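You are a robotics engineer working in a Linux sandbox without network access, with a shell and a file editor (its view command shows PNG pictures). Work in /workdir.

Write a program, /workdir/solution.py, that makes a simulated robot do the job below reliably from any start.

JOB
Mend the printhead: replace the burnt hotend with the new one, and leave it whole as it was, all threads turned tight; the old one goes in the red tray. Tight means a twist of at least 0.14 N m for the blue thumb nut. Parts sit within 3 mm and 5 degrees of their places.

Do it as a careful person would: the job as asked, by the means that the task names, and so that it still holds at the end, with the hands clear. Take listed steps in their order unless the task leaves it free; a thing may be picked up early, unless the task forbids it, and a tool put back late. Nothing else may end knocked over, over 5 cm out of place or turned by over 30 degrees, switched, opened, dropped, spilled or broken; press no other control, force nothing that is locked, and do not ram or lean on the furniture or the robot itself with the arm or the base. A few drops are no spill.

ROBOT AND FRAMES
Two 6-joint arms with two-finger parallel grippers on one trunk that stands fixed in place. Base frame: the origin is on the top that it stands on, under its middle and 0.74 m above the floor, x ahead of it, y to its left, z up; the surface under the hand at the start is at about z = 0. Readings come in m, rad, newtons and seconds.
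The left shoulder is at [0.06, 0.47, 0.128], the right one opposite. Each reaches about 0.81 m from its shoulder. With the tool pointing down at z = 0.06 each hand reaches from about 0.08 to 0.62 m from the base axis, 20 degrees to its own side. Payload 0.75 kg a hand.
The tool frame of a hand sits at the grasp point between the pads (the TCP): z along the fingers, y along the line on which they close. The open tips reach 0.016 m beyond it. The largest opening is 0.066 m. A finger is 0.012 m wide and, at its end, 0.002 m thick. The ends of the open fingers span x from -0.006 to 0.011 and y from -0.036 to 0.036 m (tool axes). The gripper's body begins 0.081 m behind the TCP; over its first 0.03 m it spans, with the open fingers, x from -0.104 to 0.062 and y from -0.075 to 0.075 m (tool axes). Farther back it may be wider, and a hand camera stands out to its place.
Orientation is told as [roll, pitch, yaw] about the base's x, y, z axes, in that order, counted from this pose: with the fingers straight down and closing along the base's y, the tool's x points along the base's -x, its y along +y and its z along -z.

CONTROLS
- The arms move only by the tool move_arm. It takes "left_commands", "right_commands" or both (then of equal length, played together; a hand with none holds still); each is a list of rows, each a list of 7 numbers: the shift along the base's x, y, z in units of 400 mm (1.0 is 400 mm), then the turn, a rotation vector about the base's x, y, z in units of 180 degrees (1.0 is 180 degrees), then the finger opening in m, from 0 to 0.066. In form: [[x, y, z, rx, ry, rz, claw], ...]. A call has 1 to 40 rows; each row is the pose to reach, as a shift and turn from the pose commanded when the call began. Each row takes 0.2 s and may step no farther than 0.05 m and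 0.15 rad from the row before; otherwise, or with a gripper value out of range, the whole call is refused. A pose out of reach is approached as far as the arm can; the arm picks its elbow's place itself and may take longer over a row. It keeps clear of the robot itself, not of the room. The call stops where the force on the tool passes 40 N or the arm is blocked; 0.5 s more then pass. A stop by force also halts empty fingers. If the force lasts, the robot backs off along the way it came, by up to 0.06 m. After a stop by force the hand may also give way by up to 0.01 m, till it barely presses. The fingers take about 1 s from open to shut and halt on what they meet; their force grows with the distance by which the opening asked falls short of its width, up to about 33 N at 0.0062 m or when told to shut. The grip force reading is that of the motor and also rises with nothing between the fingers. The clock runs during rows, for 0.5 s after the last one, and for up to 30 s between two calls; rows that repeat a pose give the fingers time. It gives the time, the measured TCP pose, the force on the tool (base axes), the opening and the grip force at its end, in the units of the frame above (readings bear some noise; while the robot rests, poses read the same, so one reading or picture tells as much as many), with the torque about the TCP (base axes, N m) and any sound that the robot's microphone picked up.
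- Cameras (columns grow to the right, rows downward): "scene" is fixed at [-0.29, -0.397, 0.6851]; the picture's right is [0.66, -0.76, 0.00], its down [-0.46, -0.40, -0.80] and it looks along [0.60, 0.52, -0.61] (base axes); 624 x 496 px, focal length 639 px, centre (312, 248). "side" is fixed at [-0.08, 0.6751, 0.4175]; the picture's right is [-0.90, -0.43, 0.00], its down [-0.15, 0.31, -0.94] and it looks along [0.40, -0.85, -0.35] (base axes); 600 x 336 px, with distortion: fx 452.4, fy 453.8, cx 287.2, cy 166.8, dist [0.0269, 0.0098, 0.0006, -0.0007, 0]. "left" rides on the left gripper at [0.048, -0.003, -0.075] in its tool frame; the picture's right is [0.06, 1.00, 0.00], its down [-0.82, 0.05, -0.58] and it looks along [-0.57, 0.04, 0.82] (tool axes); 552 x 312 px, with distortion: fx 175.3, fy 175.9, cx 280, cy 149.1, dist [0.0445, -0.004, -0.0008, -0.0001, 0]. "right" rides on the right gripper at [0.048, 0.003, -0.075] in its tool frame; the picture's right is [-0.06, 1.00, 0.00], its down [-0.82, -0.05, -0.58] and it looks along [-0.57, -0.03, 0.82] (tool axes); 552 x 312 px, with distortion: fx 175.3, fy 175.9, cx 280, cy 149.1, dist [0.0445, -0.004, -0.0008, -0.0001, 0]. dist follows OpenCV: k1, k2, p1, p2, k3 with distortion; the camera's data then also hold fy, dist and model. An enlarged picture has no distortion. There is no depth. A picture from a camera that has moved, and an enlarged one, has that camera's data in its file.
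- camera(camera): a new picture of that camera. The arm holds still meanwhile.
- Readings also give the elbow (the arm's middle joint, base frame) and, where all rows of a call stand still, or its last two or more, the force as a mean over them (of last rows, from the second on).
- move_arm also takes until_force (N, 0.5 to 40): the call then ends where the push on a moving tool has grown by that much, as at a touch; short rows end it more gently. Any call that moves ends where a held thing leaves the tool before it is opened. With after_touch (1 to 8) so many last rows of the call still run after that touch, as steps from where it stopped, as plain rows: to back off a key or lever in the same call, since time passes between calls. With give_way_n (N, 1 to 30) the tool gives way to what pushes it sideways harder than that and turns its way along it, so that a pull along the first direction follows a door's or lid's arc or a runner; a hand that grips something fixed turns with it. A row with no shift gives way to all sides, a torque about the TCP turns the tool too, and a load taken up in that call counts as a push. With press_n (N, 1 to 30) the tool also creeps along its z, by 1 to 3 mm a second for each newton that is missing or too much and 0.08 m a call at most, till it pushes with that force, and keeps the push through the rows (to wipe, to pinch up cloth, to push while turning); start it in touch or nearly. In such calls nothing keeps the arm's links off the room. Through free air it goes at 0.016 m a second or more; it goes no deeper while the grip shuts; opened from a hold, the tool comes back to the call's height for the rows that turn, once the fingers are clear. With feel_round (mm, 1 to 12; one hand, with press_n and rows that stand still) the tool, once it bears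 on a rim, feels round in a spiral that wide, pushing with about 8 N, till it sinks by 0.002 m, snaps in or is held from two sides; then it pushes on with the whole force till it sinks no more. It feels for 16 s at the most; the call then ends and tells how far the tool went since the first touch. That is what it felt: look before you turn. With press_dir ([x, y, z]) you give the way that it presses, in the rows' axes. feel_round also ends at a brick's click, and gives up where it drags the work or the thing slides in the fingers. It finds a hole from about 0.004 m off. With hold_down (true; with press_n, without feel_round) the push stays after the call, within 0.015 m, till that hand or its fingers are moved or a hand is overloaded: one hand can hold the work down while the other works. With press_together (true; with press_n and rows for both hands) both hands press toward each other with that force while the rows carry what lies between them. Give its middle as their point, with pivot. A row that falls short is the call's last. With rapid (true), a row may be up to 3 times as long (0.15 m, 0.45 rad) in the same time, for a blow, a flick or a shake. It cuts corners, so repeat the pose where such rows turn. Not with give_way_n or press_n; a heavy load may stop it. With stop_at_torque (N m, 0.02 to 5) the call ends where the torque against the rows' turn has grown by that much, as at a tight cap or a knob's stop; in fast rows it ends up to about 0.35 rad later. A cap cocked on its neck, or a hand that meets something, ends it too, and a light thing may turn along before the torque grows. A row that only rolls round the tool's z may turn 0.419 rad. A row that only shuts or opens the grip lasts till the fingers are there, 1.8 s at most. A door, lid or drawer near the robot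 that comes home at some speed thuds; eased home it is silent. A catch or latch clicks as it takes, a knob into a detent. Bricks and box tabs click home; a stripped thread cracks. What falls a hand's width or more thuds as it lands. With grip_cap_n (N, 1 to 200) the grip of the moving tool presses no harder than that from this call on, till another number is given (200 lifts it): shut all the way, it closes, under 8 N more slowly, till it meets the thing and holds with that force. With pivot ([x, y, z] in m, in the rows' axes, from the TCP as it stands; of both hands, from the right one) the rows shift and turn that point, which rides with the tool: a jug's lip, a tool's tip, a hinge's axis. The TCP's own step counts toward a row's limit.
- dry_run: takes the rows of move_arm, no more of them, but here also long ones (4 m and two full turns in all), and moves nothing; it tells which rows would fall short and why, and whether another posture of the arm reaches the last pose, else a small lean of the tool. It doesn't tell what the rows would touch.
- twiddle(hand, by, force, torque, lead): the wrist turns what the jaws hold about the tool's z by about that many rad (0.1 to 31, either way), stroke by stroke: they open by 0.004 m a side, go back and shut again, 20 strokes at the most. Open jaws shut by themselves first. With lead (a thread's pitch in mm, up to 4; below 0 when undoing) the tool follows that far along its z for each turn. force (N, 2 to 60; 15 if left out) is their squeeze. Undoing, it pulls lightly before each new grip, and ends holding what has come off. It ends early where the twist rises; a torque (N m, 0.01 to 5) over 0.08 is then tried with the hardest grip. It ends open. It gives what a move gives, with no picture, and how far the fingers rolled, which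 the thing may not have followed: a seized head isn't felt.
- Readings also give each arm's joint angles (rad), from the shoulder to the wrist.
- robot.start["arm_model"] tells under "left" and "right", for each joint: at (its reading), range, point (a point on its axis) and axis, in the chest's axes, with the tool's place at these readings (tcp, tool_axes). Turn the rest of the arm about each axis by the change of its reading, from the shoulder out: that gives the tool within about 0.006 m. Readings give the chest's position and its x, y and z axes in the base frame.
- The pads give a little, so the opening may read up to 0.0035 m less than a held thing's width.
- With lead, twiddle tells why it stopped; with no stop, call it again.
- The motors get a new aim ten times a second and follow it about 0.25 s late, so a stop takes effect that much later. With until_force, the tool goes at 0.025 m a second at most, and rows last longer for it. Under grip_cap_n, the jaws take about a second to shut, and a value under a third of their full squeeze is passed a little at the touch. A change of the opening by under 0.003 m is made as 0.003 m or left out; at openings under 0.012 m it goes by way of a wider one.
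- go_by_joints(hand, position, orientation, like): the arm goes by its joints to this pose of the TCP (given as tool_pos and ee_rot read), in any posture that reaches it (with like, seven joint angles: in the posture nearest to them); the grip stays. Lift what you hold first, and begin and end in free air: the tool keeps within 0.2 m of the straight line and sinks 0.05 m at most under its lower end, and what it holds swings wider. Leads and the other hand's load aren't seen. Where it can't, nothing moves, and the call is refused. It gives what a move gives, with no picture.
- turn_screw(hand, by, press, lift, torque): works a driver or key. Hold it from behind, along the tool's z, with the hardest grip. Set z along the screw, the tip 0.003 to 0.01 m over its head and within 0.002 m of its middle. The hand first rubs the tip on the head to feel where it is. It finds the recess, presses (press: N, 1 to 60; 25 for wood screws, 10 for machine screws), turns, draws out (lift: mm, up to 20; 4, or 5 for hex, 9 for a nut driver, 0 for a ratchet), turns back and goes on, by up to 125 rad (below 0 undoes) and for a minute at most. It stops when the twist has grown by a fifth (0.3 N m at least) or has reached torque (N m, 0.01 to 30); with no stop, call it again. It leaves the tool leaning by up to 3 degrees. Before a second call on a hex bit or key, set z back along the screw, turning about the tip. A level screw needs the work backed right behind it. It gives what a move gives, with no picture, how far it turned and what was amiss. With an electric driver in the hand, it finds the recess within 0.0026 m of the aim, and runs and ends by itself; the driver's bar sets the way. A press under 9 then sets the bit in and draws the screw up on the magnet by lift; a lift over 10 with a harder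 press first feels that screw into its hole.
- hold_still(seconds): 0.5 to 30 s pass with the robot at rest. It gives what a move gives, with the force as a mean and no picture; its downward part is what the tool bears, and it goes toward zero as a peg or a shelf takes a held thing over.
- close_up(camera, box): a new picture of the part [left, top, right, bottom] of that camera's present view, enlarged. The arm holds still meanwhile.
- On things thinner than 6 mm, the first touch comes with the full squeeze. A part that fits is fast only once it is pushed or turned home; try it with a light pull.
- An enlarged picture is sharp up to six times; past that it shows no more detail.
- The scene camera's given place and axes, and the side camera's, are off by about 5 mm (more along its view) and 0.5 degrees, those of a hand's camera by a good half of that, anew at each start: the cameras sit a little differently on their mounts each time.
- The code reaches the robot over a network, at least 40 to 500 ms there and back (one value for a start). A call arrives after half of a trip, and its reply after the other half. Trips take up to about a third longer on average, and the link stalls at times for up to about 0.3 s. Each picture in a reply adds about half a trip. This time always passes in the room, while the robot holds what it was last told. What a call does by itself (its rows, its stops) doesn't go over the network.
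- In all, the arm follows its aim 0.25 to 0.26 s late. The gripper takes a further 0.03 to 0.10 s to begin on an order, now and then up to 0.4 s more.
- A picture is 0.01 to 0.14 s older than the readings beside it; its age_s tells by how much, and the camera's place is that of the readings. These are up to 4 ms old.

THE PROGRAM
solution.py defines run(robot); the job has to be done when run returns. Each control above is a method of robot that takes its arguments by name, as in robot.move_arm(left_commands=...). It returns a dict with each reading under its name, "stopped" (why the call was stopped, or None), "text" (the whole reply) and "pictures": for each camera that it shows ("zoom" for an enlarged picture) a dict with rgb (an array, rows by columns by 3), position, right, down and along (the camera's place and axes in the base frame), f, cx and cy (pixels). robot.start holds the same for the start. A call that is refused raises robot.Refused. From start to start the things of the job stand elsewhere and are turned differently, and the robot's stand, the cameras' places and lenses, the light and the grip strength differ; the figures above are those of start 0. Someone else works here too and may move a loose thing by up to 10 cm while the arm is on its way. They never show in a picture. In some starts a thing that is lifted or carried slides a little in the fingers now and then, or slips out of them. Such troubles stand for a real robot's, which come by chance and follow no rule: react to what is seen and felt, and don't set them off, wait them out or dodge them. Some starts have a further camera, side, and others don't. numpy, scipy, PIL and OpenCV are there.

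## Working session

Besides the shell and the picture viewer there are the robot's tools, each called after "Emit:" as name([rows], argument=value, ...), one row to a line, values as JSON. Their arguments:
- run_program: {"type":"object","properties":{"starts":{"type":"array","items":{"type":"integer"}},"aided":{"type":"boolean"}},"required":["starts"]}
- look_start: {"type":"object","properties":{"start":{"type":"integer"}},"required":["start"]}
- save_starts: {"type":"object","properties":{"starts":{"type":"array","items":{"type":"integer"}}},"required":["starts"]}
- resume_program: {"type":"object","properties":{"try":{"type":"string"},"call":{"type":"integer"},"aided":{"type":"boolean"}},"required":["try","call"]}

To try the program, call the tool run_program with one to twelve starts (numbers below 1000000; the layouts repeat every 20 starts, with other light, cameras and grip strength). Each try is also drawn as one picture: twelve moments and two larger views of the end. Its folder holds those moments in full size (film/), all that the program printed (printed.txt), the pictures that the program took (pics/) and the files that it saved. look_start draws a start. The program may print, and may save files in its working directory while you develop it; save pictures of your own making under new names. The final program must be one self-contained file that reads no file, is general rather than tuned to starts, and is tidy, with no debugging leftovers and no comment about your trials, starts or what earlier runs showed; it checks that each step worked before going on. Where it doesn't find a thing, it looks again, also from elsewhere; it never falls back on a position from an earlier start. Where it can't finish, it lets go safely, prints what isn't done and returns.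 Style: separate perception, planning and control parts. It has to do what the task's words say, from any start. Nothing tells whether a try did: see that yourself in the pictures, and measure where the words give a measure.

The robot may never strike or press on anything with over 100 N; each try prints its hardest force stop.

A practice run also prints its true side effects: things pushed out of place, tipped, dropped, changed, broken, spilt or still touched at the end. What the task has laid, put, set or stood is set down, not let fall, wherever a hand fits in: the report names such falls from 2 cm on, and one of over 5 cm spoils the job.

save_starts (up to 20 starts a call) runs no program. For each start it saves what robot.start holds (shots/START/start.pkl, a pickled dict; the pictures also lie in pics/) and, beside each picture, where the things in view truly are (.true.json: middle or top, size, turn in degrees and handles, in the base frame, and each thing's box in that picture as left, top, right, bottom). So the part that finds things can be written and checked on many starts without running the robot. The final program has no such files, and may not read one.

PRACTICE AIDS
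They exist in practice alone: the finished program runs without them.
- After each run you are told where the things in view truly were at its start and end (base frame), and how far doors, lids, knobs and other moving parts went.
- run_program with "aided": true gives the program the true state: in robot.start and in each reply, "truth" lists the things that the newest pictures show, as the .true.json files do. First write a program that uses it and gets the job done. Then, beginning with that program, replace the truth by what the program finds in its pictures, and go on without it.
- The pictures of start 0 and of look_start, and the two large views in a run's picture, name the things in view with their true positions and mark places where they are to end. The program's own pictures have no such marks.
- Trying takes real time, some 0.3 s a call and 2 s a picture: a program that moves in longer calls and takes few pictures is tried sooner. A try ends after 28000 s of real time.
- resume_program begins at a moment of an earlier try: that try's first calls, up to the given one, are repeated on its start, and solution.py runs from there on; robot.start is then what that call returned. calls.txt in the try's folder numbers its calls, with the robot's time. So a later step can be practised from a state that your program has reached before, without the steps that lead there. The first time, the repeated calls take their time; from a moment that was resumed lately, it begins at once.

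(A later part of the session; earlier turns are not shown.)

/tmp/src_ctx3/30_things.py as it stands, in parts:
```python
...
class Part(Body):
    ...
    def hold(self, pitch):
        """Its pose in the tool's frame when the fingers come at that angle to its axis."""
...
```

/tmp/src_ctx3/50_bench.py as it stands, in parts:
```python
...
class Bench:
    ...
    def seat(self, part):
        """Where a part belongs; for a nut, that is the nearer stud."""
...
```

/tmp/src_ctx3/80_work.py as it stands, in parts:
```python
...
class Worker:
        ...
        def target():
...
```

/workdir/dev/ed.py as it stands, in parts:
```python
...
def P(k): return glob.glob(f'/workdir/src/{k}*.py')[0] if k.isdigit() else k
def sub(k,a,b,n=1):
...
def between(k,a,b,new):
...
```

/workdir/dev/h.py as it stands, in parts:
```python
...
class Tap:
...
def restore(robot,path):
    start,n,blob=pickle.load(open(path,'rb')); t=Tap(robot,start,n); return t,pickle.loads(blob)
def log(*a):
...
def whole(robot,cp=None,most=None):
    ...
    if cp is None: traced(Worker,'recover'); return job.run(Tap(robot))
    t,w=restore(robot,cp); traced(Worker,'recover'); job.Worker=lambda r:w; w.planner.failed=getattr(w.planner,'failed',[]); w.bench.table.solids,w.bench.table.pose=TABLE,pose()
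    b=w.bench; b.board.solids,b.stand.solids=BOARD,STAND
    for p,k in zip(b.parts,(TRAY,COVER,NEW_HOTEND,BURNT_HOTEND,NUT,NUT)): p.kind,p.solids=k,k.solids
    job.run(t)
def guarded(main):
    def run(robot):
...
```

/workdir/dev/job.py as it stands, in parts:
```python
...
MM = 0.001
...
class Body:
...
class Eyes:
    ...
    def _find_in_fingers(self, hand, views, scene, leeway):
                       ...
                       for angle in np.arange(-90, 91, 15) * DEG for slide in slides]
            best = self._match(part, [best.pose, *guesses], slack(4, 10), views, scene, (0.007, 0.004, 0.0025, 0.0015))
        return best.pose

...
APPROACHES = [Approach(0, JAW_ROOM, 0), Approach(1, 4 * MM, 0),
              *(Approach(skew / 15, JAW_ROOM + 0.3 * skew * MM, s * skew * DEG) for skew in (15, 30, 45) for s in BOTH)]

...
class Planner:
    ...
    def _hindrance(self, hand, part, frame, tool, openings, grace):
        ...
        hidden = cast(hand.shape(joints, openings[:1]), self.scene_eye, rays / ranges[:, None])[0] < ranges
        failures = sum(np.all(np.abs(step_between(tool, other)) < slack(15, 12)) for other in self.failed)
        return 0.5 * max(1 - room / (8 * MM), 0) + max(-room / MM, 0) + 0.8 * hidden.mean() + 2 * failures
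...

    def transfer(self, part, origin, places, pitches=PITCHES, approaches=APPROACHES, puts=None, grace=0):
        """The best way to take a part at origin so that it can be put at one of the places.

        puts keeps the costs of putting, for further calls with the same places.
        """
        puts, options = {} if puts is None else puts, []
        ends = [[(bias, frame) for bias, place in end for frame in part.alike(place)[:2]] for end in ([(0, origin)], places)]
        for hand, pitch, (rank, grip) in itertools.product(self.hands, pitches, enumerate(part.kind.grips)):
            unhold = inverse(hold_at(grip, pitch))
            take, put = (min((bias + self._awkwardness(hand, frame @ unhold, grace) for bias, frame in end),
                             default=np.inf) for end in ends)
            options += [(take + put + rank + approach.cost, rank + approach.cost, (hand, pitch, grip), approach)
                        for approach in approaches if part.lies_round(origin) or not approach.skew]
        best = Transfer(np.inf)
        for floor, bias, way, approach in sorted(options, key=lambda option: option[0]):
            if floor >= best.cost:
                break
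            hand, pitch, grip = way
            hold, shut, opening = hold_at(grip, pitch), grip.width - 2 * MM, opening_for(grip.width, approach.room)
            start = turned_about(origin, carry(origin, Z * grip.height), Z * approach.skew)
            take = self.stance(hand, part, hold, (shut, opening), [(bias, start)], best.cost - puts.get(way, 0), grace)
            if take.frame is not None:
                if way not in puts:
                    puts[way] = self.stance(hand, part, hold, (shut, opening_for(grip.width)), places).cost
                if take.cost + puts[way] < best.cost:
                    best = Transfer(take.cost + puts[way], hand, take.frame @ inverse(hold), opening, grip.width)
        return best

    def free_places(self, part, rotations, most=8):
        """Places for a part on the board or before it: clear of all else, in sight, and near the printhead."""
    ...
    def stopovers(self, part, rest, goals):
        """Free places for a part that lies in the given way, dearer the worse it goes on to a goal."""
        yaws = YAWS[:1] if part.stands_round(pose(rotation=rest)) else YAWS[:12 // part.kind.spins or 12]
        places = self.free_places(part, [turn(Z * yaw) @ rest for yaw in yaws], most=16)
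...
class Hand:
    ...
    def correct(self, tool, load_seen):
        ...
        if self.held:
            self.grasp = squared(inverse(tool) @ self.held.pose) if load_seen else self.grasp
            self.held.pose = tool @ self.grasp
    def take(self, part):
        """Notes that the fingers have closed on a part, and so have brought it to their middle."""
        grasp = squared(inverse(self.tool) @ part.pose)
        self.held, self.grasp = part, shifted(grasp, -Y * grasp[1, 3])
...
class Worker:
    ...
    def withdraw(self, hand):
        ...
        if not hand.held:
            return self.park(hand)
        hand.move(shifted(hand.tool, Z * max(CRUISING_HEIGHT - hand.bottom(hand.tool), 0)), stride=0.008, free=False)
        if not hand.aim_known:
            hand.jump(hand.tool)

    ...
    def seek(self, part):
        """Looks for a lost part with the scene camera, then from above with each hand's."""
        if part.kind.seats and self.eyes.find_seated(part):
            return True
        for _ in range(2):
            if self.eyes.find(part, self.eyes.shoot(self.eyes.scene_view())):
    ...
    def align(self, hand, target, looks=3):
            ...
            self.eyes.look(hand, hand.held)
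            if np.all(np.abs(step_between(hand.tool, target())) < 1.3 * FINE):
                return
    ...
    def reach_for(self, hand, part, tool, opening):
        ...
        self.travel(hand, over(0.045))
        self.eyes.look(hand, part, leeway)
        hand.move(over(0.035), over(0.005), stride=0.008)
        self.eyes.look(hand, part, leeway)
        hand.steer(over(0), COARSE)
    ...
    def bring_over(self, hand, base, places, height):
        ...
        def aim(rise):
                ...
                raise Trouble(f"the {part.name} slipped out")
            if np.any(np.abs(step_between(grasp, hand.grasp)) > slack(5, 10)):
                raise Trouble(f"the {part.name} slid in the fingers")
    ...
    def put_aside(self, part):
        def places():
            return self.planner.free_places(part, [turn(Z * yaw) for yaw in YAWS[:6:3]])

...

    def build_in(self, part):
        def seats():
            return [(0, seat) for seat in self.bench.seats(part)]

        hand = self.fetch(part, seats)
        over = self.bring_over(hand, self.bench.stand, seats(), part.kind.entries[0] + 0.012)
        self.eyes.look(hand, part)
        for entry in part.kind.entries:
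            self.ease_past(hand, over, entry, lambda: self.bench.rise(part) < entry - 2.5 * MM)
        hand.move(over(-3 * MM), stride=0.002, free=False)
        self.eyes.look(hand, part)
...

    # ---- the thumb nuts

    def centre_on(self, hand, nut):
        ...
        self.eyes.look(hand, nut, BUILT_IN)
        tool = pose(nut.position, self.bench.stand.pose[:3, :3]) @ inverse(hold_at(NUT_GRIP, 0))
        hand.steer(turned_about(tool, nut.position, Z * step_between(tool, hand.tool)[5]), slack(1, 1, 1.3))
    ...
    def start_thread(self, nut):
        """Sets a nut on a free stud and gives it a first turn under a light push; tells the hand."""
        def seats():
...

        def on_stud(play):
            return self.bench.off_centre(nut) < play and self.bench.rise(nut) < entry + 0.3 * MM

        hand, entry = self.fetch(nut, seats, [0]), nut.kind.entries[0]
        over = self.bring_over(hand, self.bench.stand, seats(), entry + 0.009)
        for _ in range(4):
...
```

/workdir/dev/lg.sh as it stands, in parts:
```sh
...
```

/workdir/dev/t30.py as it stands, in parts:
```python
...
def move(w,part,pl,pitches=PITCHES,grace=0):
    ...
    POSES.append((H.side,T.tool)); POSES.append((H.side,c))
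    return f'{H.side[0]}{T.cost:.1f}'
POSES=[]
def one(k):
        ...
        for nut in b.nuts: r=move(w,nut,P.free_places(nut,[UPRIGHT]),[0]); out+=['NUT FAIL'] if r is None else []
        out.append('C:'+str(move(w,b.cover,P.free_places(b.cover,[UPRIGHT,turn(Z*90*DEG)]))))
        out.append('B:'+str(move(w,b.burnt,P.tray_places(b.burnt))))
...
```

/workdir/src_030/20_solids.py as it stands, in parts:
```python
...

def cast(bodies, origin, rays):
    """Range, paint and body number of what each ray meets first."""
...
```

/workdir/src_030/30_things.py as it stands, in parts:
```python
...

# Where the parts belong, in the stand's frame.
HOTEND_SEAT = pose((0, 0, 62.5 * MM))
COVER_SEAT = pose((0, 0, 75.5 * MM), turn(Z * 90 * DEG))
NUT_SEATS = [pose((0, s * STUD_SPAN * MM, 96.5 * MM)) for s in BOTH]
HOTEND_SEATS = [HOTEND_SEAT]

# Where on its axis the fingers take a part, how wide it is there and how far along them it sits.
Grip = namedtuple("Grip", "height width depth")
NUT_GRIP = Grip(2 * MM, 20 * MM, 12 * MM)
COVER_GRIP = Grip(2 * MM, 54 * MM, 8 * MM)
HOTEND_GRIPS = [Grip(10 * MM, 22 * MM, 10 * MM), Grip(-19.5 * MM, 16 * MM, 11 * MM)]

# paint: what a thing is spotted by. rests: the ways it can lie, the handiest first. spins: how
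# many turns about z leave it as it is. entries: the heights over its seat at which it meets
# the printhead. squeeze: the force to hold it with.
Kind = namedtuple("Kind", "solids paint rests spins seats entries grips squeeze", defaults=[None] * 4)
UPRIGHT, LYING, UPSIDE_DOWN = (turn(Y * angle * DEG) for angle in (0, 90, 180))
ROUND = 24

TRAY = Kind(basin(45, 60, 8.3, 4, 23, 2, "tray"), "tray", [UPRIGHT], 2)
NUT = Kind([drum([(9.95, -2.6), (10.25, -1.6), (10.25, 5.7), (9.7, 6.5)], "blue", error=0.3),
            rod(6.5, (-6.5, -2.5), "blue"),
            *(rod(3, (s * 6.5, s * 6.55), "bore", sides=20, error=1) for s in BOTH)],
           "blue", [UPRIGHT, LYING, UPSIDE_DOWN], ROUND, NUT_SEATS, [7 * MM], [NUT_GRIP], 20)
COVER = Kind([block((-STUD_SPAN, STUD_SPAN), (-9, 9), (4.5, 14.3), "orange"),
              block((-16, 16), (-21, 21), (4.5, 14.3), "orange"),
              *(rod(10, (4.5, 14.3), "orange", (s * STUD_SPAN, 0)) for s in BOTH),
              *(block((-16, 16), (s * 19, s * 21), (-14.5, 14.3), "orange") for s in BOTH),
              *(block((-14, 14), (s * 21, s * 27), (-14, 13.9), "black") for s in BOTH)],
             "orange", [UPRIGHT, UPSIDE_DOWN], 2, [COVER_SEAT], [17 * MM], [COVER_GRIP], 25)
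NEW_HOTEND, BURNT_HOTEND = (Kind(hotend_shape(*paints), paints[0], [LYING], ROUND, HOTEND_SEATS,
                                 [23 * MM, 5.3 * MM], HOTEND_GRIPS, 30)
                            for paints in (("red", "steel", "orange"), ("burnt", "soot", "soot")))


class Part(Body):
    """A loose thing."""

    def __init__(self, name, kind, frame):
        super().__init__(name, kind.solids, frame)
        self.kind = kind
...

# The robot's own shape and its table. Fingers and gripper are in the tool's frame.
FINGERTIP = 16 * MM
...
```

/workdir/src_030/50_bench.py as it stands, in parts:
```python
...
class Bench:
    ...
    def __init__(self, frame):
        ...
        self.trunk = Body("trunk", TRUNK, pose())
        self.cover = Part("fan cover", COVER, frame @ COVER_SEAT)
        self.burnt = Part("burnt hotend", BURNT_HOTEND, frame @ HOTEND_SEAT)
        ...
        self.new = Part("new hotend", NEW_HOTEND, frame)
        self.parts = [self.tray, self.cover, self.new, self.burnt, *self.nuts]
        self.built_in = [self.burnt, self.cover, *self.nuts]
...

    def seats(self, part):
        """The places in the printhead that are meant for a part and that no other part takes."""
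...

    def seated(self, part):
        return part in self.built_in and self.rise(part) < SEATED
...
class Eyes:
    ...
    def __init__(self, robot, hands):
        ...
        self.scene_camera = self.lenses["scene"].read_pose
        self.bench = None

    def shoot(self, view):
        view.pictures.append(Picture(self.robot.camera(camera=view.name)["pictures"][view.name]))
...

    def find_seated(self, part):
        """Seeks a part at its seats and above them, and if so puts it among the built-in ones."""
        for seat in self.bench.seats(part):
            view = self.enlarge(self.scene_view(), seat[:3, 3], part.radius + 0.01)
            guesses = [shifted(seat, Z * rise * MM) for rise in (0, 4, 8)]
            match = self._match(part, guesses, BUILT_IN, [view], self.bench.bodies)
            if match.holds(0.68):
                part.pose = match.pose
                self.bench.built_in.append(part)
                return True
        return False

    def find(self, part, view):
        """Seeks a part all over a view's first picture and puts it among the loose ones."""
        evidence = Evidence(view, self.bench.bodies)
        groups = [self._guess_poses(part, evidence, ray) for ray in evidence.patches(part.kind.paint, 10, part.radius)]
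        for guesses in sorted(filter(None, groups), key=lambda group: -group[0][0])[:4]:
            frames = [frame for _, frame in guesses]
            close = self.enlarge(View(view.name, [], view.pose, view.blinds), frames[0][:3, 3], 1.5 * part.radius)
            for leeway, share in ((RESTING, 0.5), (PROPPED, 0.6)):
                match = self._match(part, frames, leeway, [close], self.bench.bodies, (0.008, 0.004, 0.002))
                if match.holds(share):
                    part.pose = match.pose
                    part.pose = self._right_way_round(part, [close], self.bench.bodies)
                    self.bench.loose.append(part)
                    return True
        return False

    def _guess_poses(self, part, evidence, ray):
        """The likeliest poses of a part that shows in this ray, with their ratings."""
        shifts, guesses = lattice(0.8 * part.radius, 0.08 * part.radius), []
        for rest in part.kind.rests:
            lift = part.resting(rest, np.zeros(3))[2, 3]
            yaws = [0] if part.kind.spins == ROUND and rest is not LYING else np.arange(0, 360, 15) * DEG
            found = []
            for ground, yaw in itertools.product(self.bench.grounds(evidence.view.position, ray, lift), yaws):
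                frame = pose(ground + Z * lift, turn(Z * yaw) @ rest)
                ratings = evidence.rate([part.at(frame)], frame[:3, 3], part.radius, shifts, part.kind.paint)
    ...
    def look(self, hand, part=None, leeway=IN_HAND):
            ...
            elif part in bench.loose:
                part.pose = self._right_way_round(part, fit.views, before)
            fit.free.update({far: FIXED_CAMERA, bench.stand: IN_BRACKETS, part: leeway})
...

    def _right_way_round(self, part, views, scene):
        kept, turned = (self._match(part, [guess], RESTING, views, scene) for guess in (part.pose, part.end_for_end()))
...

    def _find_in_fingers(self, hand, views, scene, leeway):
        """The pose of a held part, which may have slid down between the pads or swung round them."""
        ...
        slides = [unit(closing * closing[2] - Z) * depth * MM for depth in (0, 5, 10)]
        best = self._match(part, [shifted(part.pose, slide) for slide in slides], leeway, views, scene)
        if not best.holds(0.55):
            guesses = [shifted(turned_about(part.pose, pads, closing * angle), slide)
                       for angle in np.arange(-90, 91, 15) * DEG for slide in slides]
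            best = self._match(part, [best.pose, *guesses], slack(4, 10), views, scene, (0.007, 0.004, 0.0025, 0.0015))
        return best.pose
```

```bash
cd /workdir; dev/lg.sh 030_start10 509 660;  grep -n -E "== build_in fan|== screw" runs/030_start4/log.txt | head -4; python3 - <<'E'
import pickle
L=pickle.load(open('/workdir/runs/030_start10/log.pkl','rb'))
for n,name,k,r in L:
    if k.get('grip_cap_n') and 300<n<445: print(n,r['left_width'],r['left_grasp_force'])
E
```

```text
 509 834 == build_in fan cover
 509 834 <reach> left fan cover lean 15 wrist az 88 cam up open 66
 513 843 l (198/198) corr 3.9 | fan cover [(365/380)/(83/92)] at [68.1 179. 15.1] z[0.1 0.4] T[68 179 15] y-90 t0 tool [-6.7 -4.5 49.1] w65.5
 517 848 l (197/199) corr 1.4 | fan cover [(378/413)/(40/44)] at [68.2 178.9 15.1] z[0.2 0.3] T[68 179 15] y-90 t0 tool [0.1 -0.3 14.1] w65.5
 523 855 l (199/201) corr 0.3 | fan cover [(368/383)/(41/46)] at [64.6 180.5 31.3] z[1.6 0.1] T[65 180 31] y-91 t0 tool [3.5 0.2 7.4] w53.1
 527 862 l (281/308) corr 2.9 | fan cover [(355/378)/(121/127)] at [3.1 0.3 123. ] z[0.1 -0.5] T[3 0 123] y-90 t1 tool [3.4 0.3 7.5] w53.1
 531 866 l (367/384) corr 0.1 | fan cover [(330/361)/(117/125)] at [2.5 0.9 104.2] z[0. -0.1] T[3 1 104] y-89 t1 tool [3.4 0.3 7.4] w53.1
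 535 871 l (382/398) corr 0.3 | fan cover [(339/364)/(115/119)] at [1.2 1.4 94.3] z[-0.1 -0.] T[1 2 94] y-89 t1 tool [3.4 0.2 7.4] w53.1
 543 880 l (387/406) corr 0.8 | fan cover [(345/369)/(113/117)] at [1. -0. 95.6] z[-0.1 0.4] T[1 0 95] y-90 t2 tool [3.4 0.2 7.3] w53.1
 548 885 l (371/394) corr 1.4 | fan cover [(347/372)/(108/112)] at [-0.3 -1. 96.3] z[0.3 0.8] T[0 -1 96] y-90 t1 tool [3.4 0.2 7.4] w53.1
 558 898 l (384/407) corr 0.6 | fan cover [(332/367)/(111/114)] at [0.5 1. 91. ] z[-0.3 0.1] T[1 1 91] y-90 t2 tool [3.4 0.2 7.4] w53.1
 562 904 l (393/415) corr 0.7 | fan cover [(344/370)/(109/113)] at [0.1 -0.1 91.2] z[0.1 0.2] T[0 0 91] y-90 t1 tool [3.4 0.2 7.3] w53.1
 566 910 l (388/399) corr 0.9 | fan cover [(340/365)/(109/115)] at [0.5 -0.1 89.1] z[0.1 0.] T[1 0 89] y-90 t1 tool [3.4 0.2 7.3] w53.1
 570 916 l (384/406) corr 1.2 | fan cover [(345/365)/(103/108)] at [0.1 -0.1 77. ] z[0.2 0.3] T[0 0 77] y-89 t1 tool [3.3 0.2 7.4] w53.1
 570 916 TROUBLE the fan cover does not go home
 574 921 l (264/284) corr 0.9 | fan cover [(355/373)/(109/110)] at [0.4 1.2 137. ] z[0.2 -0.1] T[0 2 137] y-89 t1 tool [3.4 0.3 7.4] w53.1
 576 921 <recover>
 582 926 == build_in fan cover
 586 931 l (275/292) corr 1.6 | fan cover [(347/370)/(124/127)] at [0.5 1.3 129.5] z[0.1 0.3] T[1 1 129] y-89 t1 tool [3.4 0.3 7.5] w53.1
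 590 935 l (363/377) corr 0.7 | fan cover [(324/352)/(118/129)] at [1.6 -0.1 107.1] z[-0. 0.1] T[2 0 107] y-90 t1 tool [3.4 0.3 7.4] w53.1
 594 940 l (385/403) corr 0.1 | fan cover [(338/366)/(115/119)] at [1.7 -0.2 95.7] z[-0. 0.2] T[2 0 95] y-90 t1 tool [3.3 0.2 7.4] w53.1
 599 945 l (375/393) corr 0.5 | fan cover [(346/369)/(111/115)] at [-0.2 -0. 94.9] z[0.6 0.1] T[0 0 95] y-90 t1 tool [3.4 0.2 7.4] w53.1
 603 949 l (388/404) corr 0.7 | fan cover [(339/365)/(110/115)] at [0.5 0.8 87.5] z[-0. -0.2] T[1 1 87] y-90 t1 tool [3.3 0.2 7.4] w53.1
 607 954 l (390/412) corr 0.6 | fan cover [(343/362)/(104/107)] at [0.6 -0.1 75.9] z[-0.1 -0.1] T[1 0 76] y-90 t2 tool [3.3 0.2 7.3] w53.1
 612 960 l (445/474) corr 1.0 | fan cover [(335/343)/(163/169)] at [0.4 -0. 75.7] z[0.3 -0.1] T[1 0 76] y-90 t0 tool [-0.1 -0.6 36. ] w66.0
 617 967 == screw_on nut
 617 967 <reach> right nut lean 1 wrist az 164 cam up open 34
 621 976 r (131/153) corr 8.7 | nut [(125/130)/(17/19)] at [43.8 -106.6 6.7] z[-0.6 -0.2] T[44 -106 7] y-176 t0 tool [6. -8.1 44.1] w34.3
 625 981 r (139/169) corr 0.7 | nut [(131/136)/(16/19)] at [43.6 -106.5 6.9] z[-0.2 -0.7] T[44 -106 7] y-176 t0 tool [0.2 0.5 16.8] w34.3
 631 988 r (151/166) corr 1.8 | nut [(93/94)/(21/24)] at [41.2 -107.9 22.7] z[0.9 -0.8] T[41 -108 23] y-176 t1 tool [2.5 -0. 12.6] w19.6
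 635 999 r (186/199) corr 2.2 | nut [(85/94)/(43/44)] at [-3.3 -39.4 125.6] z[-0.3 1.1] T[-3 -39 125] y20 t0 tool [2.7 -0. 17.1] w19.6
 640 1007 r (211/227) corr 0.9 | nut [(91/97)/(30/30)] at [0.1 -38.5 108.6] z[3.1 0.6] T[0 -38 108] y-50 t2 tool [2.9 0. 19.4] w19.6
 640 1007 TROUBLE the nut slid in the fingers
 644 1011 r (232/256) corr 0.9 | nut [(88/100)/(30/30)] at [-0.1 -39.2 127.7] z[2.9 0.4] T[0 -39 127] y-51 t2 tool [3. 0. 19.1] w19.6
 646 1011 <recover>
 652 1016 == screw_on nut
 657 1032 r (261/267) corr 0.4 | nut [(83/94)/(39/40)] at [1.6 -39.4 132.3] z[0. -0.2] T[1 -39 132] y4 t1 tool [2.8 0. 19.6] w19.6
84: 394   598 == build_in fan cover
98: 448   666 == build_in fan cover
106: 482   704 == screw_on thumb nut
132: 681   940 == screw_on thumb nut
316 0.0303 32.6
336 0.031 33.0
357 0.0307 32.7
378 0.031 33.2
399 0.0313 32.9
419 0.0298 33.1
439 0.0211 32.9
```

```bash
cd /workdir; python3 - <<'E'
from PIL import Image
a=Image.open('runs/030_start10/m0513.jpg'); b=Image.open('runs/030_start10/m0527.jpg'); print(a.size,b.size)
im=Image.new('RGB',(max(a.width,b.width),a.height+b.height)); im.paste(a,(0,0)); im.paste(b,(0,a.height)); im.save('view/a.jpg',quality=92)
E
grep -h -E "fan cover \[" runs/0{27,28,30}_start*/log.txt | grep -o "T\[.*\] y[-0-9]*" | awk '{print $NF}' | sort | uniq -c | sort -rn | head -20
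```

```text
(1490, 312) (1490, 312)
    174 y-90
     30 y-89
     28 y90
     14 y0
      7 y-1
      6 y91
      6 y180
      3 y-91
      2 y89
      1 y-180
```

View /workdir/view/a.jpg

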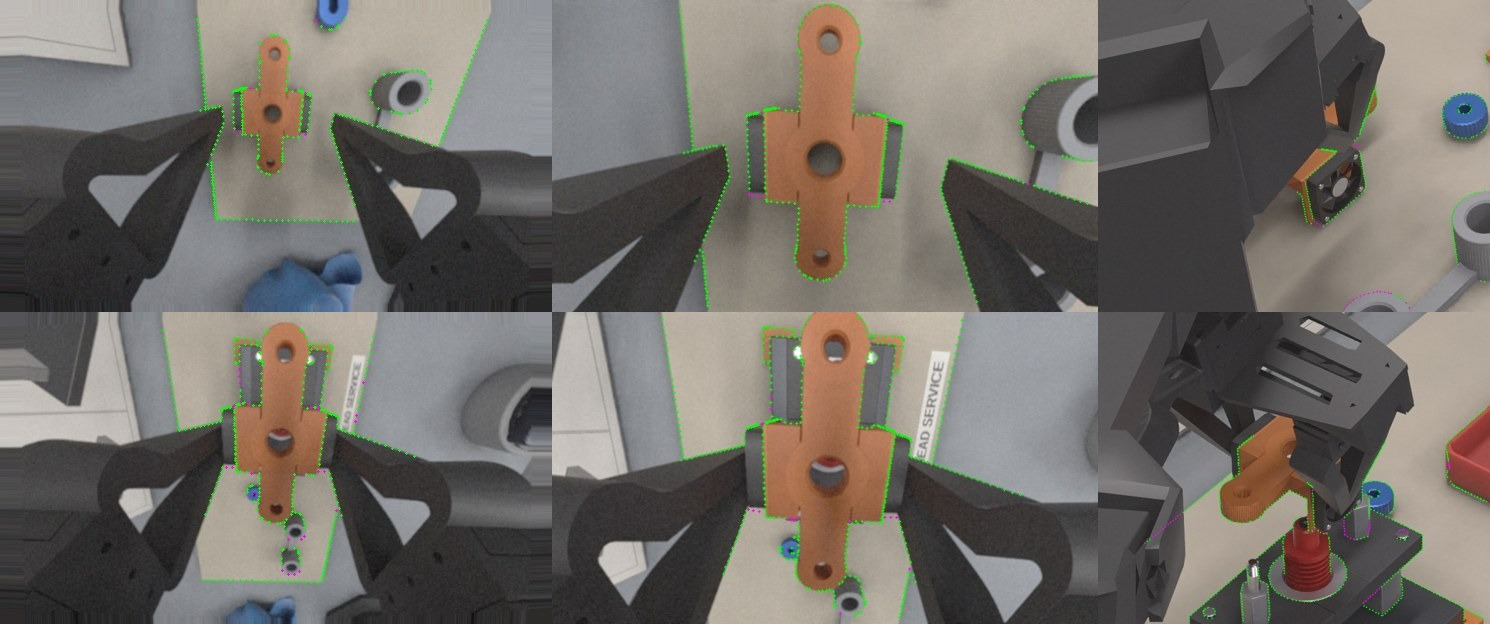

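```bash
cd /workdir/dev; cat ed.py; python3 - <<'E'
from ed import *
between('30','# Where the parts belong, in the stand','# The robot\'s own shape','''# Where the parts belong, in the stand's frame.
HOTEND_SEAT = pose((0, 0, 62.5 * MM))
COVER_SEAT = pose((0, 0, 75.5 * MM), turn(Z * 90 * DEG))
NUT_SEATS = [pose((0, s * STUD_SPAN * MM, 96.5 * MM)) for s in BOTH]

# frame: where the fingers take a part, closing along its y. width: how wide the part is there.
# depth: how far along the fingers it sits. cost: how much worse this is than the best grip.
Grip = namedtuple("Grip", "frame width depth cost")
NUT_GRIP = Grip(pose(Z * 2 * MM), 20 * MM, 12 * MM, 0)
HOTEND_GRIPS = [Grip(pose(Z * 10 * MM), 22 * MM, 10 * MM, 0), Grip(pose(Z * -19.5 * MM), 16 * MM, 11 * MM, 1)]
COVER_GRIPS = [*(Grip(spun(pose(Z * 2 * MM), yaw), 54 * MM, 8 * MM, 0) for yaw in (0, np.pi)),
               *(Grip(spun(pose((0, s * 19 * MM, 4 * MM)), k * np.pi / 2), 32 * MM, 11 * MM, 8) for s in BOTH for k in BOTH)]

# paint: what a thing is spotted by. rests: the ways it can lie, the handiest first. round: whether
# any turn about z leaves it as it is. entries: the heights over its seat at which it meets the
# printhead. squeeze: the force to hold it with.
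Kind = namedtuple("Kind", "solids paint rests round entries grips squeeze", defaults=[None] * 3)
UPRIGHT, LYING, UPSIDE_DOWN = (turn(Y * angle * DEG) for angle in (0, 90, 180))
ON_ITS_FLANK = turn(X * 90 * DEG)
PITCHES = np.arange(-180, 180, 5) * DEG

TRAY = Kind(basin(45, 60, 8.3, 4, 23, 2, "tray"), "tray", [UPRIGHT], False)
NUT = Kind([drum([(9.95, -2.6), (10.25, -1.6), (10.25, 5.7), (9.7, 6.5)], "blue", error=0.3),
            rod(6.5, (-6.5, -2.5), "blue"),
            *(rod(3, (s * 6.5, s * 6.55), "bore", sides=20, error=1) for s in BOTH)],
           "blue", [UPRIGHT, LYING, UPSIDE_DOWN], True, [7 * MM], [NUT_GRIP], 20)
COVER = Kind([block((-STUD_SPAN, STUD_SPAN), (-9, 9), (4.5, 14.3), "orange"),
              block((-16, 16), (-21, 21), (4.5, 14.3), "orange"),
              *(rod(10, (4.5, 14.3), "orange", (s * STUD_SPAN, 0)) for s in BOTH),
              *(block((-16, 16), (s * 19, s * 21), (-14.5, 14.3), "orange") for s in BOTH),
              *(block((-14, 14), (s * 21, s * 27), (-14, 13.9), "black") for s in BOTH)],
             "orange", [UPRIGHT, ON_ITS_FLANK, UPSIDE_DOWN], False, [17 * MM], COVER_GRIPS, 25)
NEW_HOTEND, BURNT_HOTEND = (Kind(hotend_shape(*paints), paints[0], [LYING], True, [23 * MM, 5.3 * MM], HOTEND_GRIPS, 30)
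                            for paints in (("red", "steel", "orange"), ("burnt", "soot", "soot")))


class Hold:
    """A part's pose in the tool's frame when the fingers come at some pitch to the z of a grip."""

    def __init__(self, grip, pitch):
        self.grip, self.pitch = grip, pitch
        fingers = grip.frame @ pose(rotation=FINGERS_DOWN @ turn(Y * pitch))
        self.pose = pose((PAD_MIDDLE, 0, grip.depth)) @ inverse(fingers)


class Part(Body):
    """A thing that can be moved. Each looks the same after half a turn about its z."""

    def __init__(self, name, kind, stand_frame, seat=None):
        super().__init__(name, kind.solids, stand_frame if seat is None else stand_frame @ seat)
        self.kind, self.seat = kind, seat

    @functools.cached_property
    def holds(self):
        """The holds in which nothing but the pads touches it."""
        holds = [Hold(grip, pitch) for grip in self.kind.grips for pitch in PITCHES]
        return [hold for hold in holds
                if gap([self.at(hold.pose)], [Body("fingers", finger_shape(hold.grip.width + 2 * MM), pose())]) > 0]

    def resting(self, rotation, ground):
        """Its pose when it lies, turned so, on a point of some surface."""
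        return pose(ground - Z * self.at(pose(rotation=rotation)).bottom, rotation)

    def stands_round(self, frame):
        """Whether, at that pose, a turn about the upright leaves it as it is."""
        return self.kind.round and abs(frame[2, 2]) > 0.95

    def lies_round(self, frame):
        return self.kind.round and not self.stands_round(frame)

    def end_for_end(self, frame):
        """The pose in which it would look most as it does at frame, though the other way round."""
        bulk = max(self.solids, key=lambda solid: solid.radius).middle * self.lies_round(frame)
        return turned_about(frame, carry(frame, bulk), self.alike(frame)[0][:3, 1] * np.pi)

    def alike(self, frame):
        """The poses that are as good as frame; a round part has its y level in them."""
        if self.lies_round(frame):
            level = spun(frame, np.arctan2(frame[2, 1], frame[2, 0]))
            return [level, spun(level, np.pi)]
        return [spun(frame, angle * DEG) for angle in range(0, 360, 15)] if self.kind.round else [frame]

    def squared(self, grasp):
        """Its pose in the tool's frame, turned from grasp as two flat pads turn it."""
        if self.kind.round:
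            grasp = spun(grasp, np.arctan2(-grasp[1, 0], grasp[1, 1]))
        face = max((s * grasp[:3, k] for k in (0, 1) for s in BOTH), key=lambda normal: normal[1])
        return pose(PADS, swing(face, Y)) @ shifted(grasp, -PADS)


''')
# fitting / bench
between('50','        self.cover = Part("fan cover"','        self.parts = ','''        self.cover = Part("fan cover", COVER, frame, COVER_SEAT)
        self.burnt = Part("burnt hotend", BURNT_HOTEND, frame, HOTEND_SEAT)
        self.new = Part("new hotend", NEW_HOTEND, frame, HOTEND_SEAT)
        self.nuts = [Part("thumb nut", NUT, frame, seat) for seat in NUT_SEATS]
        self.tray = Part("tray", TRAY, frame)
''')
between('50','    def seats(self, part):','    def seated(self','''    def seat(self, part):
        return self.stand.pose @ part.seat

    def rise(self, part):
        """How far a part is above its seat."""
        return (part.pose - self.seat(part))[2, 3]

    def off_centre(self, part):
        """How far a part is beside the axis of its seat."""
        return np.linalg.norm((part.pose - self.seat(part))[:2, 3])

''')
between('50','    def find_seated(self, part):','    def _guess_poses','''    def find_seated(self, part):
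        """Seeks a part at its seat and just above, and puts it among the built-in ones."""
        bench = self.bench
        if part.seat is None or any(other.seat is part.seat for other in bench.built_in):
            return False
        view = self.enlarge(self.scene_view(), bench.seat(part)[:3, 3], part.radius + 0.01)
        guesses = [shifted(bench.seat(part), Z * rise * MM) for rise in (0, 4, 8)]
        match = self._match(part, guesses, BUILT_IN, [view], bench.bodies)
        if match.holds(0.68):
            part.pose = match.pose
            bench.built_in.append(part)
        return part in bench.built_in

    def find(self, part, view):
        """Seeks a part all over a view's first picture and puts it among the loose ones."""
        bodies = self.bench.bodies
        evidence = Evidence(view, bodies)
        groups = [self._guess_poses(part, evidence, ray) for ray in evidence.patches(part.kind.paint, 10, part.radius)]
        for guesses in sorted(filter(None, groups), key=lambda group: -group[0][0])[:4]:
            frames = [frame for _, frame in guesses]
            close = self.enlarge(View(view.name, [], view.pose, view.blinds), frames[0][:3, 3], 1.5 * part.radius)
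            for leeway, share in ((RESTING, 0.5), (PROPPED, 0.6)):
                match = self._match(part, frames, leeway, [close], bodies, (0.008, 0.004, 0.002))
                frame = self._right_way_round(part, match.pose, [close], bodies)
                if match.holds(share) and not any(near(frame, other, slack(3, 8)) for other in self.refuted):
                    part.pose = max(frame, spun(frame, np.pi), key=lambda option: option[:3, 1] @ part.pose[:3, 1])
                    self.bench.loose.append(part)
                    return True
        return False

    def find_again(self, hand, part):
        """Seeks a loose part, from where the hand is, after it did not show where it was believed."""
        self.bench.remove(part)
        self.refuted += [part.pose, spun(part.pose, np.pi)]
        self.find(part, self.shoot(self.hand_view(hand)))

''')
sub('50','''            yaws = [0] if part.kind.spins == ROUND and rest is not LYING else np.arange(0, 360, 15) * DEG''',
 '''            yaws = [0] if part.stands_round(rest) else np.arange(0, 360, 15) * DEG''')
sub('50','''        self.bench = None

    def shoot''','''        self.bench, self.refuted = None, []

    def shoot''')
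sub('50','part.pose = self._right_way_round(part, fit.views, before)','part.pose = self._right_way_round(part, part.pose, fit.views, before)')
between('50','    def _right_way_round','    def _find_in_fingers','''    def _right_way_round(self, part, frame, views, scene):
        kept, turned = (self._match(part, [guess], RESTING, views, scene) for guess in (frame, part.end_for_end(frame)))
        return turned.pose if turned.merit > kept.merit + 5 else frame

''')
sub('50','''        best = self._match(part, [shifted(part.pose, slide) for slide in slides], leeway, views, scene)
        if not best.holds(0.55):
            guesses = [shifted(turned_about(part.pose, pads, closing * angle), slide)
                       for angle in np.arange(-90, 91, 15) * DEG for slide in slides]
''','''        best = self._match(part, [shifted(part.pose, slide) for slide in slides], leeway, views, scene)
        if not best.holds(0.7):
            guesses = [*(shifted(part.pose, part.axis * shift * MM) for shift in (-10, -5, 5, 10)),
                       *(shifted(turned_about(part.pose, pads, closing * angle), slide)
                         for angle in np.arange(-90, 91, 15) * DEG for slide in slides)]
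''')
sub('20','''def cast(bodies''','''def near(frame, other, tolerance):
    return np.all(np.abs(step_between(frame, other)) < tolerance)


def cast(bodies''')
E
grep -n "near" ../src/*.py | grep -v '"""' | cut -c1-170
```

```text
import os; os.chdir('/workdir')
import glob
def P(k): return glob.glob(f'/workdir/src/{k}*.py')[0] if k.isdigit() else k
def sub(k,a,b,n=1):
    path=P(k); s=open(path).read(); assert s.count(a)>=1,(path,a); open(path,'w').write(s.replace(a,b) if n==0 else s.replace(a,b,n))
def between(k,a,b,new):
    path=P(k); s=open(path).read(); i=s.index(a); j=s.index(b,i) if b else len(s); open(path,'w').write(s[:i]+new+s[j:])
../src/20_solids.py:48:        near = np.flatnonzero(offset @ offset - (rays @ offset) ** 2 < self.radius ** 2)
../src/20_solids.py:49:        slope = rays[near] @ self.planes[:, :3].T
../src/20_solids.py:54:        result[near[hit]] = enter[hit]
../src/20_solids.py:59:        near = points[((points - self.middle) ** 2).sum(axis=1) < (self.radius + FAR) ** 2]
../src/20_solids.py:60:        return (near @ self.planes[:, :3].T + self.planes[:, 3]).max(axis=1).min(initial=FAR)
../src/20_solids.py:147:def near(frame, other, tolerance):
../src/20_solids.py:155:    nearest = ranges.min(axis=0)
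../src/20_solids.py:156:    paint = np.where(np.isinf(nearest), PAINT["nothing"], paints[owner, np.arange(len(rays))])
../src/20_solids.py:157:    return nearest, paint, np.where(np.isinf(nearest), -1, owner)
../src/40_fitting.py:16:EDGE_YIELD = np.array([0.6 if name in ("burnt", "soot") else 1 for name in PAINTS])  # These mirror what is near.
../src/50_bench.py:202:                if match.holds(share) and not any(near(frame, other, slack(3, 8)) for other in self.refuted):
../src/50_bench.py:243:        bench, near, far = self.bench, self.shoot(self.hand_view(hand)), self.scene_view()
../src/50_bench.py:244:        fingers = near.blinds.pop()
../src/50_bench.py:248:        fit = Fit([near], before, {near: slack(shift, tilt)}, {near: [fingers, *hand.load], bench.stand: bench.built_in})
../src/50_bench.py:252:            fit.search(near, tilt * 2.3 * DEG).run([0.012])
../src/50_bench.py:255:            self.enlarge(near, part.position, part.radius + 0.012)
../src/50_bench.py:265:        good, total = fit.support(bench.bodies, near)
../src/50_bench.py:272:        hand.correct(near.pose @ inverse(hand.mount), part is hand.held and seen)
../src/60_plan.py:84:        With a grace of 1, it may go a little nearer to all limits than a plan may.
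../src/80_work.py:347:            near_seat = self.bench.rise(nut) < 2.2 * MM
../src/80_work.py:348:            self.grip(hand, nut, NUT_GRIP.width, HARDEST_GRIP if near_seat else nut.kind.squeeze)
../src/80_work.py:352:            twist = self.wind(hand, 0.12 if tight_strokes else 0.25 if near_seat else 1.5)
../src/80_work.py:354:            tight_strokes = tight_strokes + 1 if near_seat and twist > 1.1 * TIGHT else 0
```

```bash
cd /workdir/dev; python3 - <<'E'
from ed import *
sub('20','def near(frame','def within(frame')
sub('50','any(near(frame, other','any(within(frame, other')
between('50','        best = self._match(part, [shifted(part.pose, slide) for slide in slides]','            best = self._match(part, [best.pose','''        shifts = [*slides, *(s * part.axis * 5 * MM for s in BOTH)]
        best = self._match(part, [shifted(part.pose, shift) for shift in shifts], leeway, views, scene)
        if not best.holds(0.55):
            guesses = [shifted(turned_about(part.pose, pads, closing * angle), slide)
                       for angle in np.arange(-90, 91, 15) * DEG for slide in slides]
''')
# planner
sub('60','PITCHES = np.arange(-180, 180, 5) * DEG\n','')
sub('60','for skew in (15, 30, 45) for s in BOTH','for skew in (15, 30) for s in BOTH')
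sub('60','failures = sum(np.all(np.abs(step_between(tool, other)) < slack(15, 12)) for other in self.failed)','failures = sum(within(tool, other, slack(15, 20)) for other in self.failed)')
between('60','    def transfer(self','    def free_places','''    def transfer(self, part, origin, places, pitches=PITCHES, approaches=APPROACHES, puts=None, grace=0):
        """The best way to take a part at origin so that it can be put at one of the places.

        puts keeps the costs of putting, for further calls with the same places.
        """
        puts, options = {} if puts is None else puts, []
        ends = [[(bias, frame) for bias, place in end for frame in part.alike(place)[:2]] for end in ([(0, origin)], places)]
        for hand, hold in itertools.product(self.hands, [hold for hold in part.holds if hold.pitch in pitches]):
            unhold = inverse(hold.pose)
            take, put = (min((bias + self._awkwardness(hand, frame @ unhold, grace) for bias, frame in end),
                             default=np.inf) for end in ends)
            options += [(take + put + hold.grip.cost + approach.cost, hand, hold, approach)
                        for approach in approaches if part.lies_round(origin) or not approach.skew]
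        best = Transfer(np.inf)
        for floor, hand, hold, approach in sorted(options, key=lambda option: option[0]):
            if floor >= best.cost:
                break
            grip, way = hold.grip, (hand, hold)
            shut, opening = grip.width - 2 * MM, opening_for(grip.width, approach.room)
            start = [(grip.cost + approach.cost, turned_about(origin, (origin @ grip.frame)[:3, 3], Z * approach.skew))]
            take = self.stance(hand, part, hold.pose, (shut, opening), start, best.cost - puts.get(way, 0), grace)
            if take.frame is not None:
                if way not in puts:
                    puts[way] = self.stance(hand, part, hold.pose, (shut, opening_for(grip.width)), places).cost
                if take.cost + puts[way] < best.cost:
                    best = Transfer(take.cost + puts[way], hand, take.frame @ inverse(hold.pose), opening, grip.width)
        return best

''')
sub('60','yaws = YAWS[:1] if part.stands_round(pose(rotation=rest)) else YAWS[:12 // part.kind.spins or 12]','yaws = YAWS[:1] if part.stands_round(rest) else YAWS')
# hand
sub('70','self.grasp = squared(inverse(tool) @ self.held.pose) if','self.grasp = self.held.squared(inverse(tool) @ self.held.pose) if')
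sub('70','grasp = squared(inverse(self.tool) @ part.pose)','grasp = part.squared(inverse(self.tool) @ part.pose)')
# work
sub('80','''        if part.kind.seats and self.eyes.find_seated(part):
            return True
''','''        if self.eyes.find_seated(part):
            return True
''')
sub('80','''            self.park(hand)
        return self.knows(part)
''','''            self.park(hand)
        self.eyes.refuted.clear()
        return self.knows(part)
''')
sub('80','if np.all(np.abs(step_between(hand.tool, target())) < 1.3 * FINE):','if within(hand.tool, target(), 1.3 * FINE):')
sub('80','if np.any(np.abs(step_between(grasp, hand.grasp)) > slack(5, 10)):','if not within(grasp, hand.grasp, slack(5, 10)):')
sub('80','''        self.eyes.look(hand, part, leeway)
        hand.move(over(0.035), over(0.005), stride=0.008)
''','''        if not self.glance(hand, part, leeway):
            if part in self.bench.loose:
                self.eyes.find_again(hand, part)
            raise Trouble(f"the {part.name} is not where it was expected")
        hand.move(over(0.035), over(0.005), stride=0.008)
''')
sub('80','[turn(Z * yaw) for yaw in YAWS[:6:3]]','[turn(Z * yaw) for yaw in YAWS[::3]]')
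between('80','    def build_in(self','    # ---- the thumb nuts','''    def push_home(self, hand, over):
        part = hand.held
        for push in np.array([3, 5, 8]) * MM:
            hand.move(over(-push), stride=0.002, free=False)
            self.eyes.look(hand, part)
            if self.bench.rise(part) < SEATED:
                return
        raise Trouble(f"the {part.name} does not go home")

    def bring_to_seat(self, part, height, pitches=PITCHES):
        """Fetches a part to that height over where it meets the printhead; tells the hand and the way down."""
        def seat():
            return [(0, self.bench.seat(part))]

        hand = self.fetch(part, seat, pitches)
        return hand, self.bring_over(hand, self.bench.stand, seat(), part.kind.entries[0] + height)

    def build_in(self, part):
        hand, over = self.bring_to_seat(part, 0.012)
        self.eyes.look(hand, part)
        for entry in part.kind.entries:
            self.ease_past(hand, over, entry, lambda: self.bench.rise(part) < entry - 2.5 * MM)
        self.push_home(hand, over)
        self.release(hand, self.bench.built_in)
        self.eyes.look(hand, part, BUILT_IN)

''')
sub('80','inverse(hold_at(NUT_GRIP, 0))','inverse(Hold(NUT_GRIP, 0).pose)')
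sub('80','''        def seats():
            return [(0, seat) for seat in self.bench.seats(nut)]

        def on_stud(play):
            return self.bench.off_centre(nut) < play and self.bench.rise(nut) < entry + 0.3 * MM

        hand, entry = self.fetch(nut, seats, [0]), nut.kind.entries[0]
        over = self.bring_over(hand, self.bench.stand, seats(), entry + 0.009)
''','''        def on_stud(play):
            return self.bench.off_centre(nut) < play and self.bench.rise(nut) < entry + 0.3 * MM

        (hand, over), entry = self.bring_to_seat(nut, 0.009, [0]), nut.kind.entries[0]
''')
sub('80','Sets a nut on a free stud','Sets a nut on its stud')
E
cd ..; python3 build.py; grep -n -E "hold_at|\.spins|\.seats|ROUND|HOTEND_SEATS" dev/job.py dev/h.py dev/t30.py dev/t13.py; cd dev; cat > t38.py <<'E'
from off import *
b=Bench(pose())
for p in (b.cover,b.new,b.nuts[0]):
    t0=time.time(); H=p.holds
    for k,g in enumerate(p.kind.grips): print(p.name,k,[round(h.pitch/DEG) for h in H if h.grip is g])
    print(time.time()-t0)
E
python3 t38.py
```

```text
1966 lines
dev/t30.py:31:        goal=[(0,s) for s in b.seats(b.new)]
dev/t30.py:39:        r=move(w,b.cover,[(0,s) for s in b.seats(b.cover)]); b.remove(b.cover); b.built_in.append(b.cover); out+=['COVER BACK FAIL']*(r is None)
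dev/t30.py:40:        for nut in b.nuts: r=move(w,nut,[(0,s) for s in b.seats(nut)],[0]); b.remove(nut); b.built_in.append(nut); out+=['NUT BACK FAIL']*(r is None)
fan cover 0 [-180, -175, -170, -165, -160, -155, -150, -145, -140, -135, -130, -125, -120, -115, -110, -105, -100, -95, -90, -85, -80, -75, -70, -65, -60, -55, -50, -45, -40, -35, -30, -25, -20, -15, -10, -5, 0, 5, 10, 15, 20, 25, 30, 35, 40, 45, 50, 55, 60, 65, 70, 75, 80, 85, 90, 95, 100, 105, 110, 115, 120, 125, 130, 135, 140, 145, 150, 155, 160, 165, 170, 175]
fan cover 1 [-180, -175, -170, -165, -160, -155, -150, -145, -140, -135, -130, -125, -120, -115, -110, -105, -100, -95, -90, -85, -80, -75, -70, -65, -60, -55, -50, -45, -40, -35, -30, -25, -20, -15, -10, -5, 0, 5, 10, 15, 20, 25, 30, 35, 40, 45, 50, 55, 60, 65, 70, 75, 80, 85, 90, 95, 100, 105, 110, 115, 120, 125, 130, 135, 140, 145, 150, 155, 160, 165, 170, 175]
fan cover 2 [-180, -175, -170, -165, -160, -155, -150, -145, -5, 0, 5, 10, 15, 20, 25, 30, 35, 40, 45, 50, 55, 60, 65, 70, 75, 80, 85, 90, 95, 100, 105, 110, 115, 120, 125, 130, 135, 140, 145, 150, 155, 160, 165, 170, 175]
fan cover 3 [-180, -175, -170, -165, -160, -155, -150, -145, -140, -135, -130, -125, -120, -115, -110, -105, -100, -95, -90, -85, -80, -75, -70, -65, -60, -55, -50, -45, -40, -35, -30, -25, -20, -15, -10, -5, 0, 140, 145, 150, 155, 160, 165, 170, 175]
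fan cover 4 [-180, -175, -170, -165, -160, -155, -150, -145, -140, -135, -130, -125, -120, -115, -110, -105, -100, -95, -90, -85, -80, -75, -70, -65, -60, -55, -50, -45, -40, -35, -30, -25, -20, -15, -10, -5, 0, 140, 145, 150, 155, 160, 165, 170, 175]
fan cover 5 [-180, -175, -170, -165, -160, -155, -150, -145, -5, 0, 5, 10, 15, 20, 25, 30, 35, 40, 45, 50, 55, 60, 65, 70, 75, 80, 85, 90, 95, 100, 105, 110, 115, 120, 125, 130, 135, 140, 145, 150, 155, 160, 165, 170, 175]
0.29036450386047363
new hotend 0 [-180, -175, -170, -165, -160, -155, -150, -145, -140, -135, -130, -125, -120, -115, -110, -105, -100, -95, -90, -85, -80, -75, -70, -65, -60, -55, -50, -45, -40, -35, -30, -25, -20, -15, -10, -5, 0, 5, 10, 15, 20, 25, 30, 35, 40, 45, 50, 55, 60, 65, 70, 75, 80, 85, 90, 95, 100, 105, 110, 115, 120, 125, 130, 135, 140, 145, 150, 155, 160, 165, 170, 175]
new hotend 1 [-180, -175, -170, -165, -160, -155, -150, -145, -140, -135, -130, -125, -120, -115, -110, -105, -100, -95, -90, -85, -80, -75, -70, -60, 60, 65, 70, 75, 80, 85, 90, 95, 100, 105, 110, 115, 120, 125, 130, 135, 140, 145, 150, 155, 160, 165, 170, 175]
0.09263849258422852
thumb nut 0 [-180, -175, -170, -165, -160, -155, -150, -145, -140, -135, -130, -125, -120, -115, -110, -105, -100, -95, -90, -85, -80, -75, -70, -65, -60, -55, -50, -45, -40, -35, -30, -25, -20, -15, -10, -5, 0, 5, 10, 15, 20, 25, 30, 35, 40, 45, 50, 55, 60, 65, 70, 75, 80, 85, 90, 95, 100, 105, 110, 115, 120, 125, 130, 135, 140, 145, 150, 155, 160, 165, 170, 175]
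0.03155779838562012
```

```bash
cd /workdir/dev; export OMP_NUM_THREADS=1 OPENBLAS_NUM_THREADS=1; python3 - <<'E'
from ed import *
sub('dev/h.py','''    start,n,blob=pickle.load(open(path,'rb')); t=Tap(robot,start,n); return t,pickle.loads(blob)''','''    start,n,blob=pickle.load(open(path,'rb')); t=Tap(robot,start,n); return t,loads(blob)
class _Any:
    def __new__(c,*a): return object.__new__(c)
class _U(pickle.Unpickler):
    def find_class(s,m,n): return _Any if n in ('Kind','Grip','Hold') else super().find_class(m,n)
def loads(blob):
    import io; return _U(io.BytesIO(blob)).load()
def renew(b):
    b.table.solids,b.table.pose=TABLE,pose(); b.board.solids,b.stand.solids=BOARD,STAND
    for p,k,s in zip(b.parts,(TRAY,COVER,NEW_HOTEND,BURNT_HOTEND,NUT,NUT),(None,COVER_SEAT,HOTEND_SEAT,HOTEND_SEAT,*NUT_SEATS)):
        p.kind,p.solids,p.seat=k,k.solids,s; p.__dict__.pop('holds',None)''')
between('dev/h.py',"w.bench.table.solids,w.bench.table.pose=TABLE,pose()\n","    job.run(t)","w.eyes.refuted=[]; renew(w.bench)\n")
sub('dev/t30.py',"goal=[(0,s) for s in b.seats(b.new)]","goal=[(0,b.seat(b.new))]")
sub('dev/t30.py',"[(0,s) for s in b.seats(b.cover)]","[(0,b.seat(b.cover))]")
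sub('dev/t30.py',"[(0,s) for s in b.seats(nut)]","[(0,b.seat(nut))]")
sub('dev/t30.py',"[UPRIGHT,turn(Z*90*DEG)]","[turn(Z*y) for y in YAWS[::3]]")
sub('dev/t30.py',"    return f'{H.side[0]}{T.cost:.1f}'","    return f'{H.side[0]}{T.cost:.1f}'+'*'*(T.opening>T.width+.0141)")
E
cat > t39.py <<'E'
"""planner test for overturned cover / nut: t39.py first last"""
from t30 import *
def flip(k):
    t13.YAW0=-90; w=bench(k%20); b,P=w.bench,w.planner; rng=np.random.default_rng(k); t0=time.time()
    b.remove(b.new); b.remove(b.burnt); b.built_in.append(b.new)
    for n,s in zip(b.nuts,BOTH): b.remove(n); n.pose=n.resting(UPRIGHT,carry(b.stand.pose,(.08,s*.05,0))); b.loose.append(n)
    part=b.cover if k%2 else b.nuts[0]; ri=1+k//2%2; b.remove(part)
    for _ in range(500):
        g=b.stand.position+turn(Z*rng.uniform(0,7))@X*rng.uniform(.06,.2); g[2]=b.height_under(g[None])[0]
        fr=part.resting(turn(Z*rng.uniform(0,7))@part.kind.rests[ri],g); o=[x for x in b.bodies if x not in (b.board,b.table)]+[Body('f',[*BOARD[1:],*BOARD_EDGES],b.board.pose)]
        if g[2]<.013 and g[0]>.03 and gap([part.at(fr)],o)>.002: part.pose=fr; break
    b.loose.append(part); out=[part.name,f'rest{ri}',str((carry(inverse(b.stand.pose),part.position)/MM).round().astype(int)[:2].tolist())]
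    goal=[(0,b.seat(part))]
    try:
        for _ in range(5):
            r=move(w,part,goal,PITCHES if k%2 else [0])
            if r: break
            for j,rest in enumerate(part.kind.rests):
                pl=P.stopovers(part,rest,goal); s=move(w,part,pl) or move(w,part,pl,grace=1)
                if s: break
            out.append(f'S{j}:{s}')
            if not s: break
        out.append(f'N:{r}')
    except Trouble as e: out.append('FAIL '+str(e))
    return f"{k} {' '.join(out)} {time.time()-t0:.0f}s"
if __name__=='__main__':
    with Pool(2) as Q:
        for r in Q.imap(flip,range(int(sys.argv[1]),int(sys.argv[2]))): print(r,flush=True)
E
timeout 570 python3 t39.py 0 12
```

```text
0 thumb nut rest1 [-25, -95] S1:r15.2 S0:r13.8* N:r2.9 123s
1 fan cover rest1 [-175, -82] S0:r18.7 N:r2.4 38s
2 thumb nut rest2 [-26, 98] S2:None N:None 121s
3 fan cover rest2 [-141, 18] S2:l45.4 S1:l43.9 S1:l39.7 S1:l39.7 S1:l39.7 N:None 249s
4 thumb nut rest1 [66, -52] S1:r12.8 S0:r11.6* N:r1.9 128s
5 fan cover rest1 [-195, 19] S2:None N:None 71s
```

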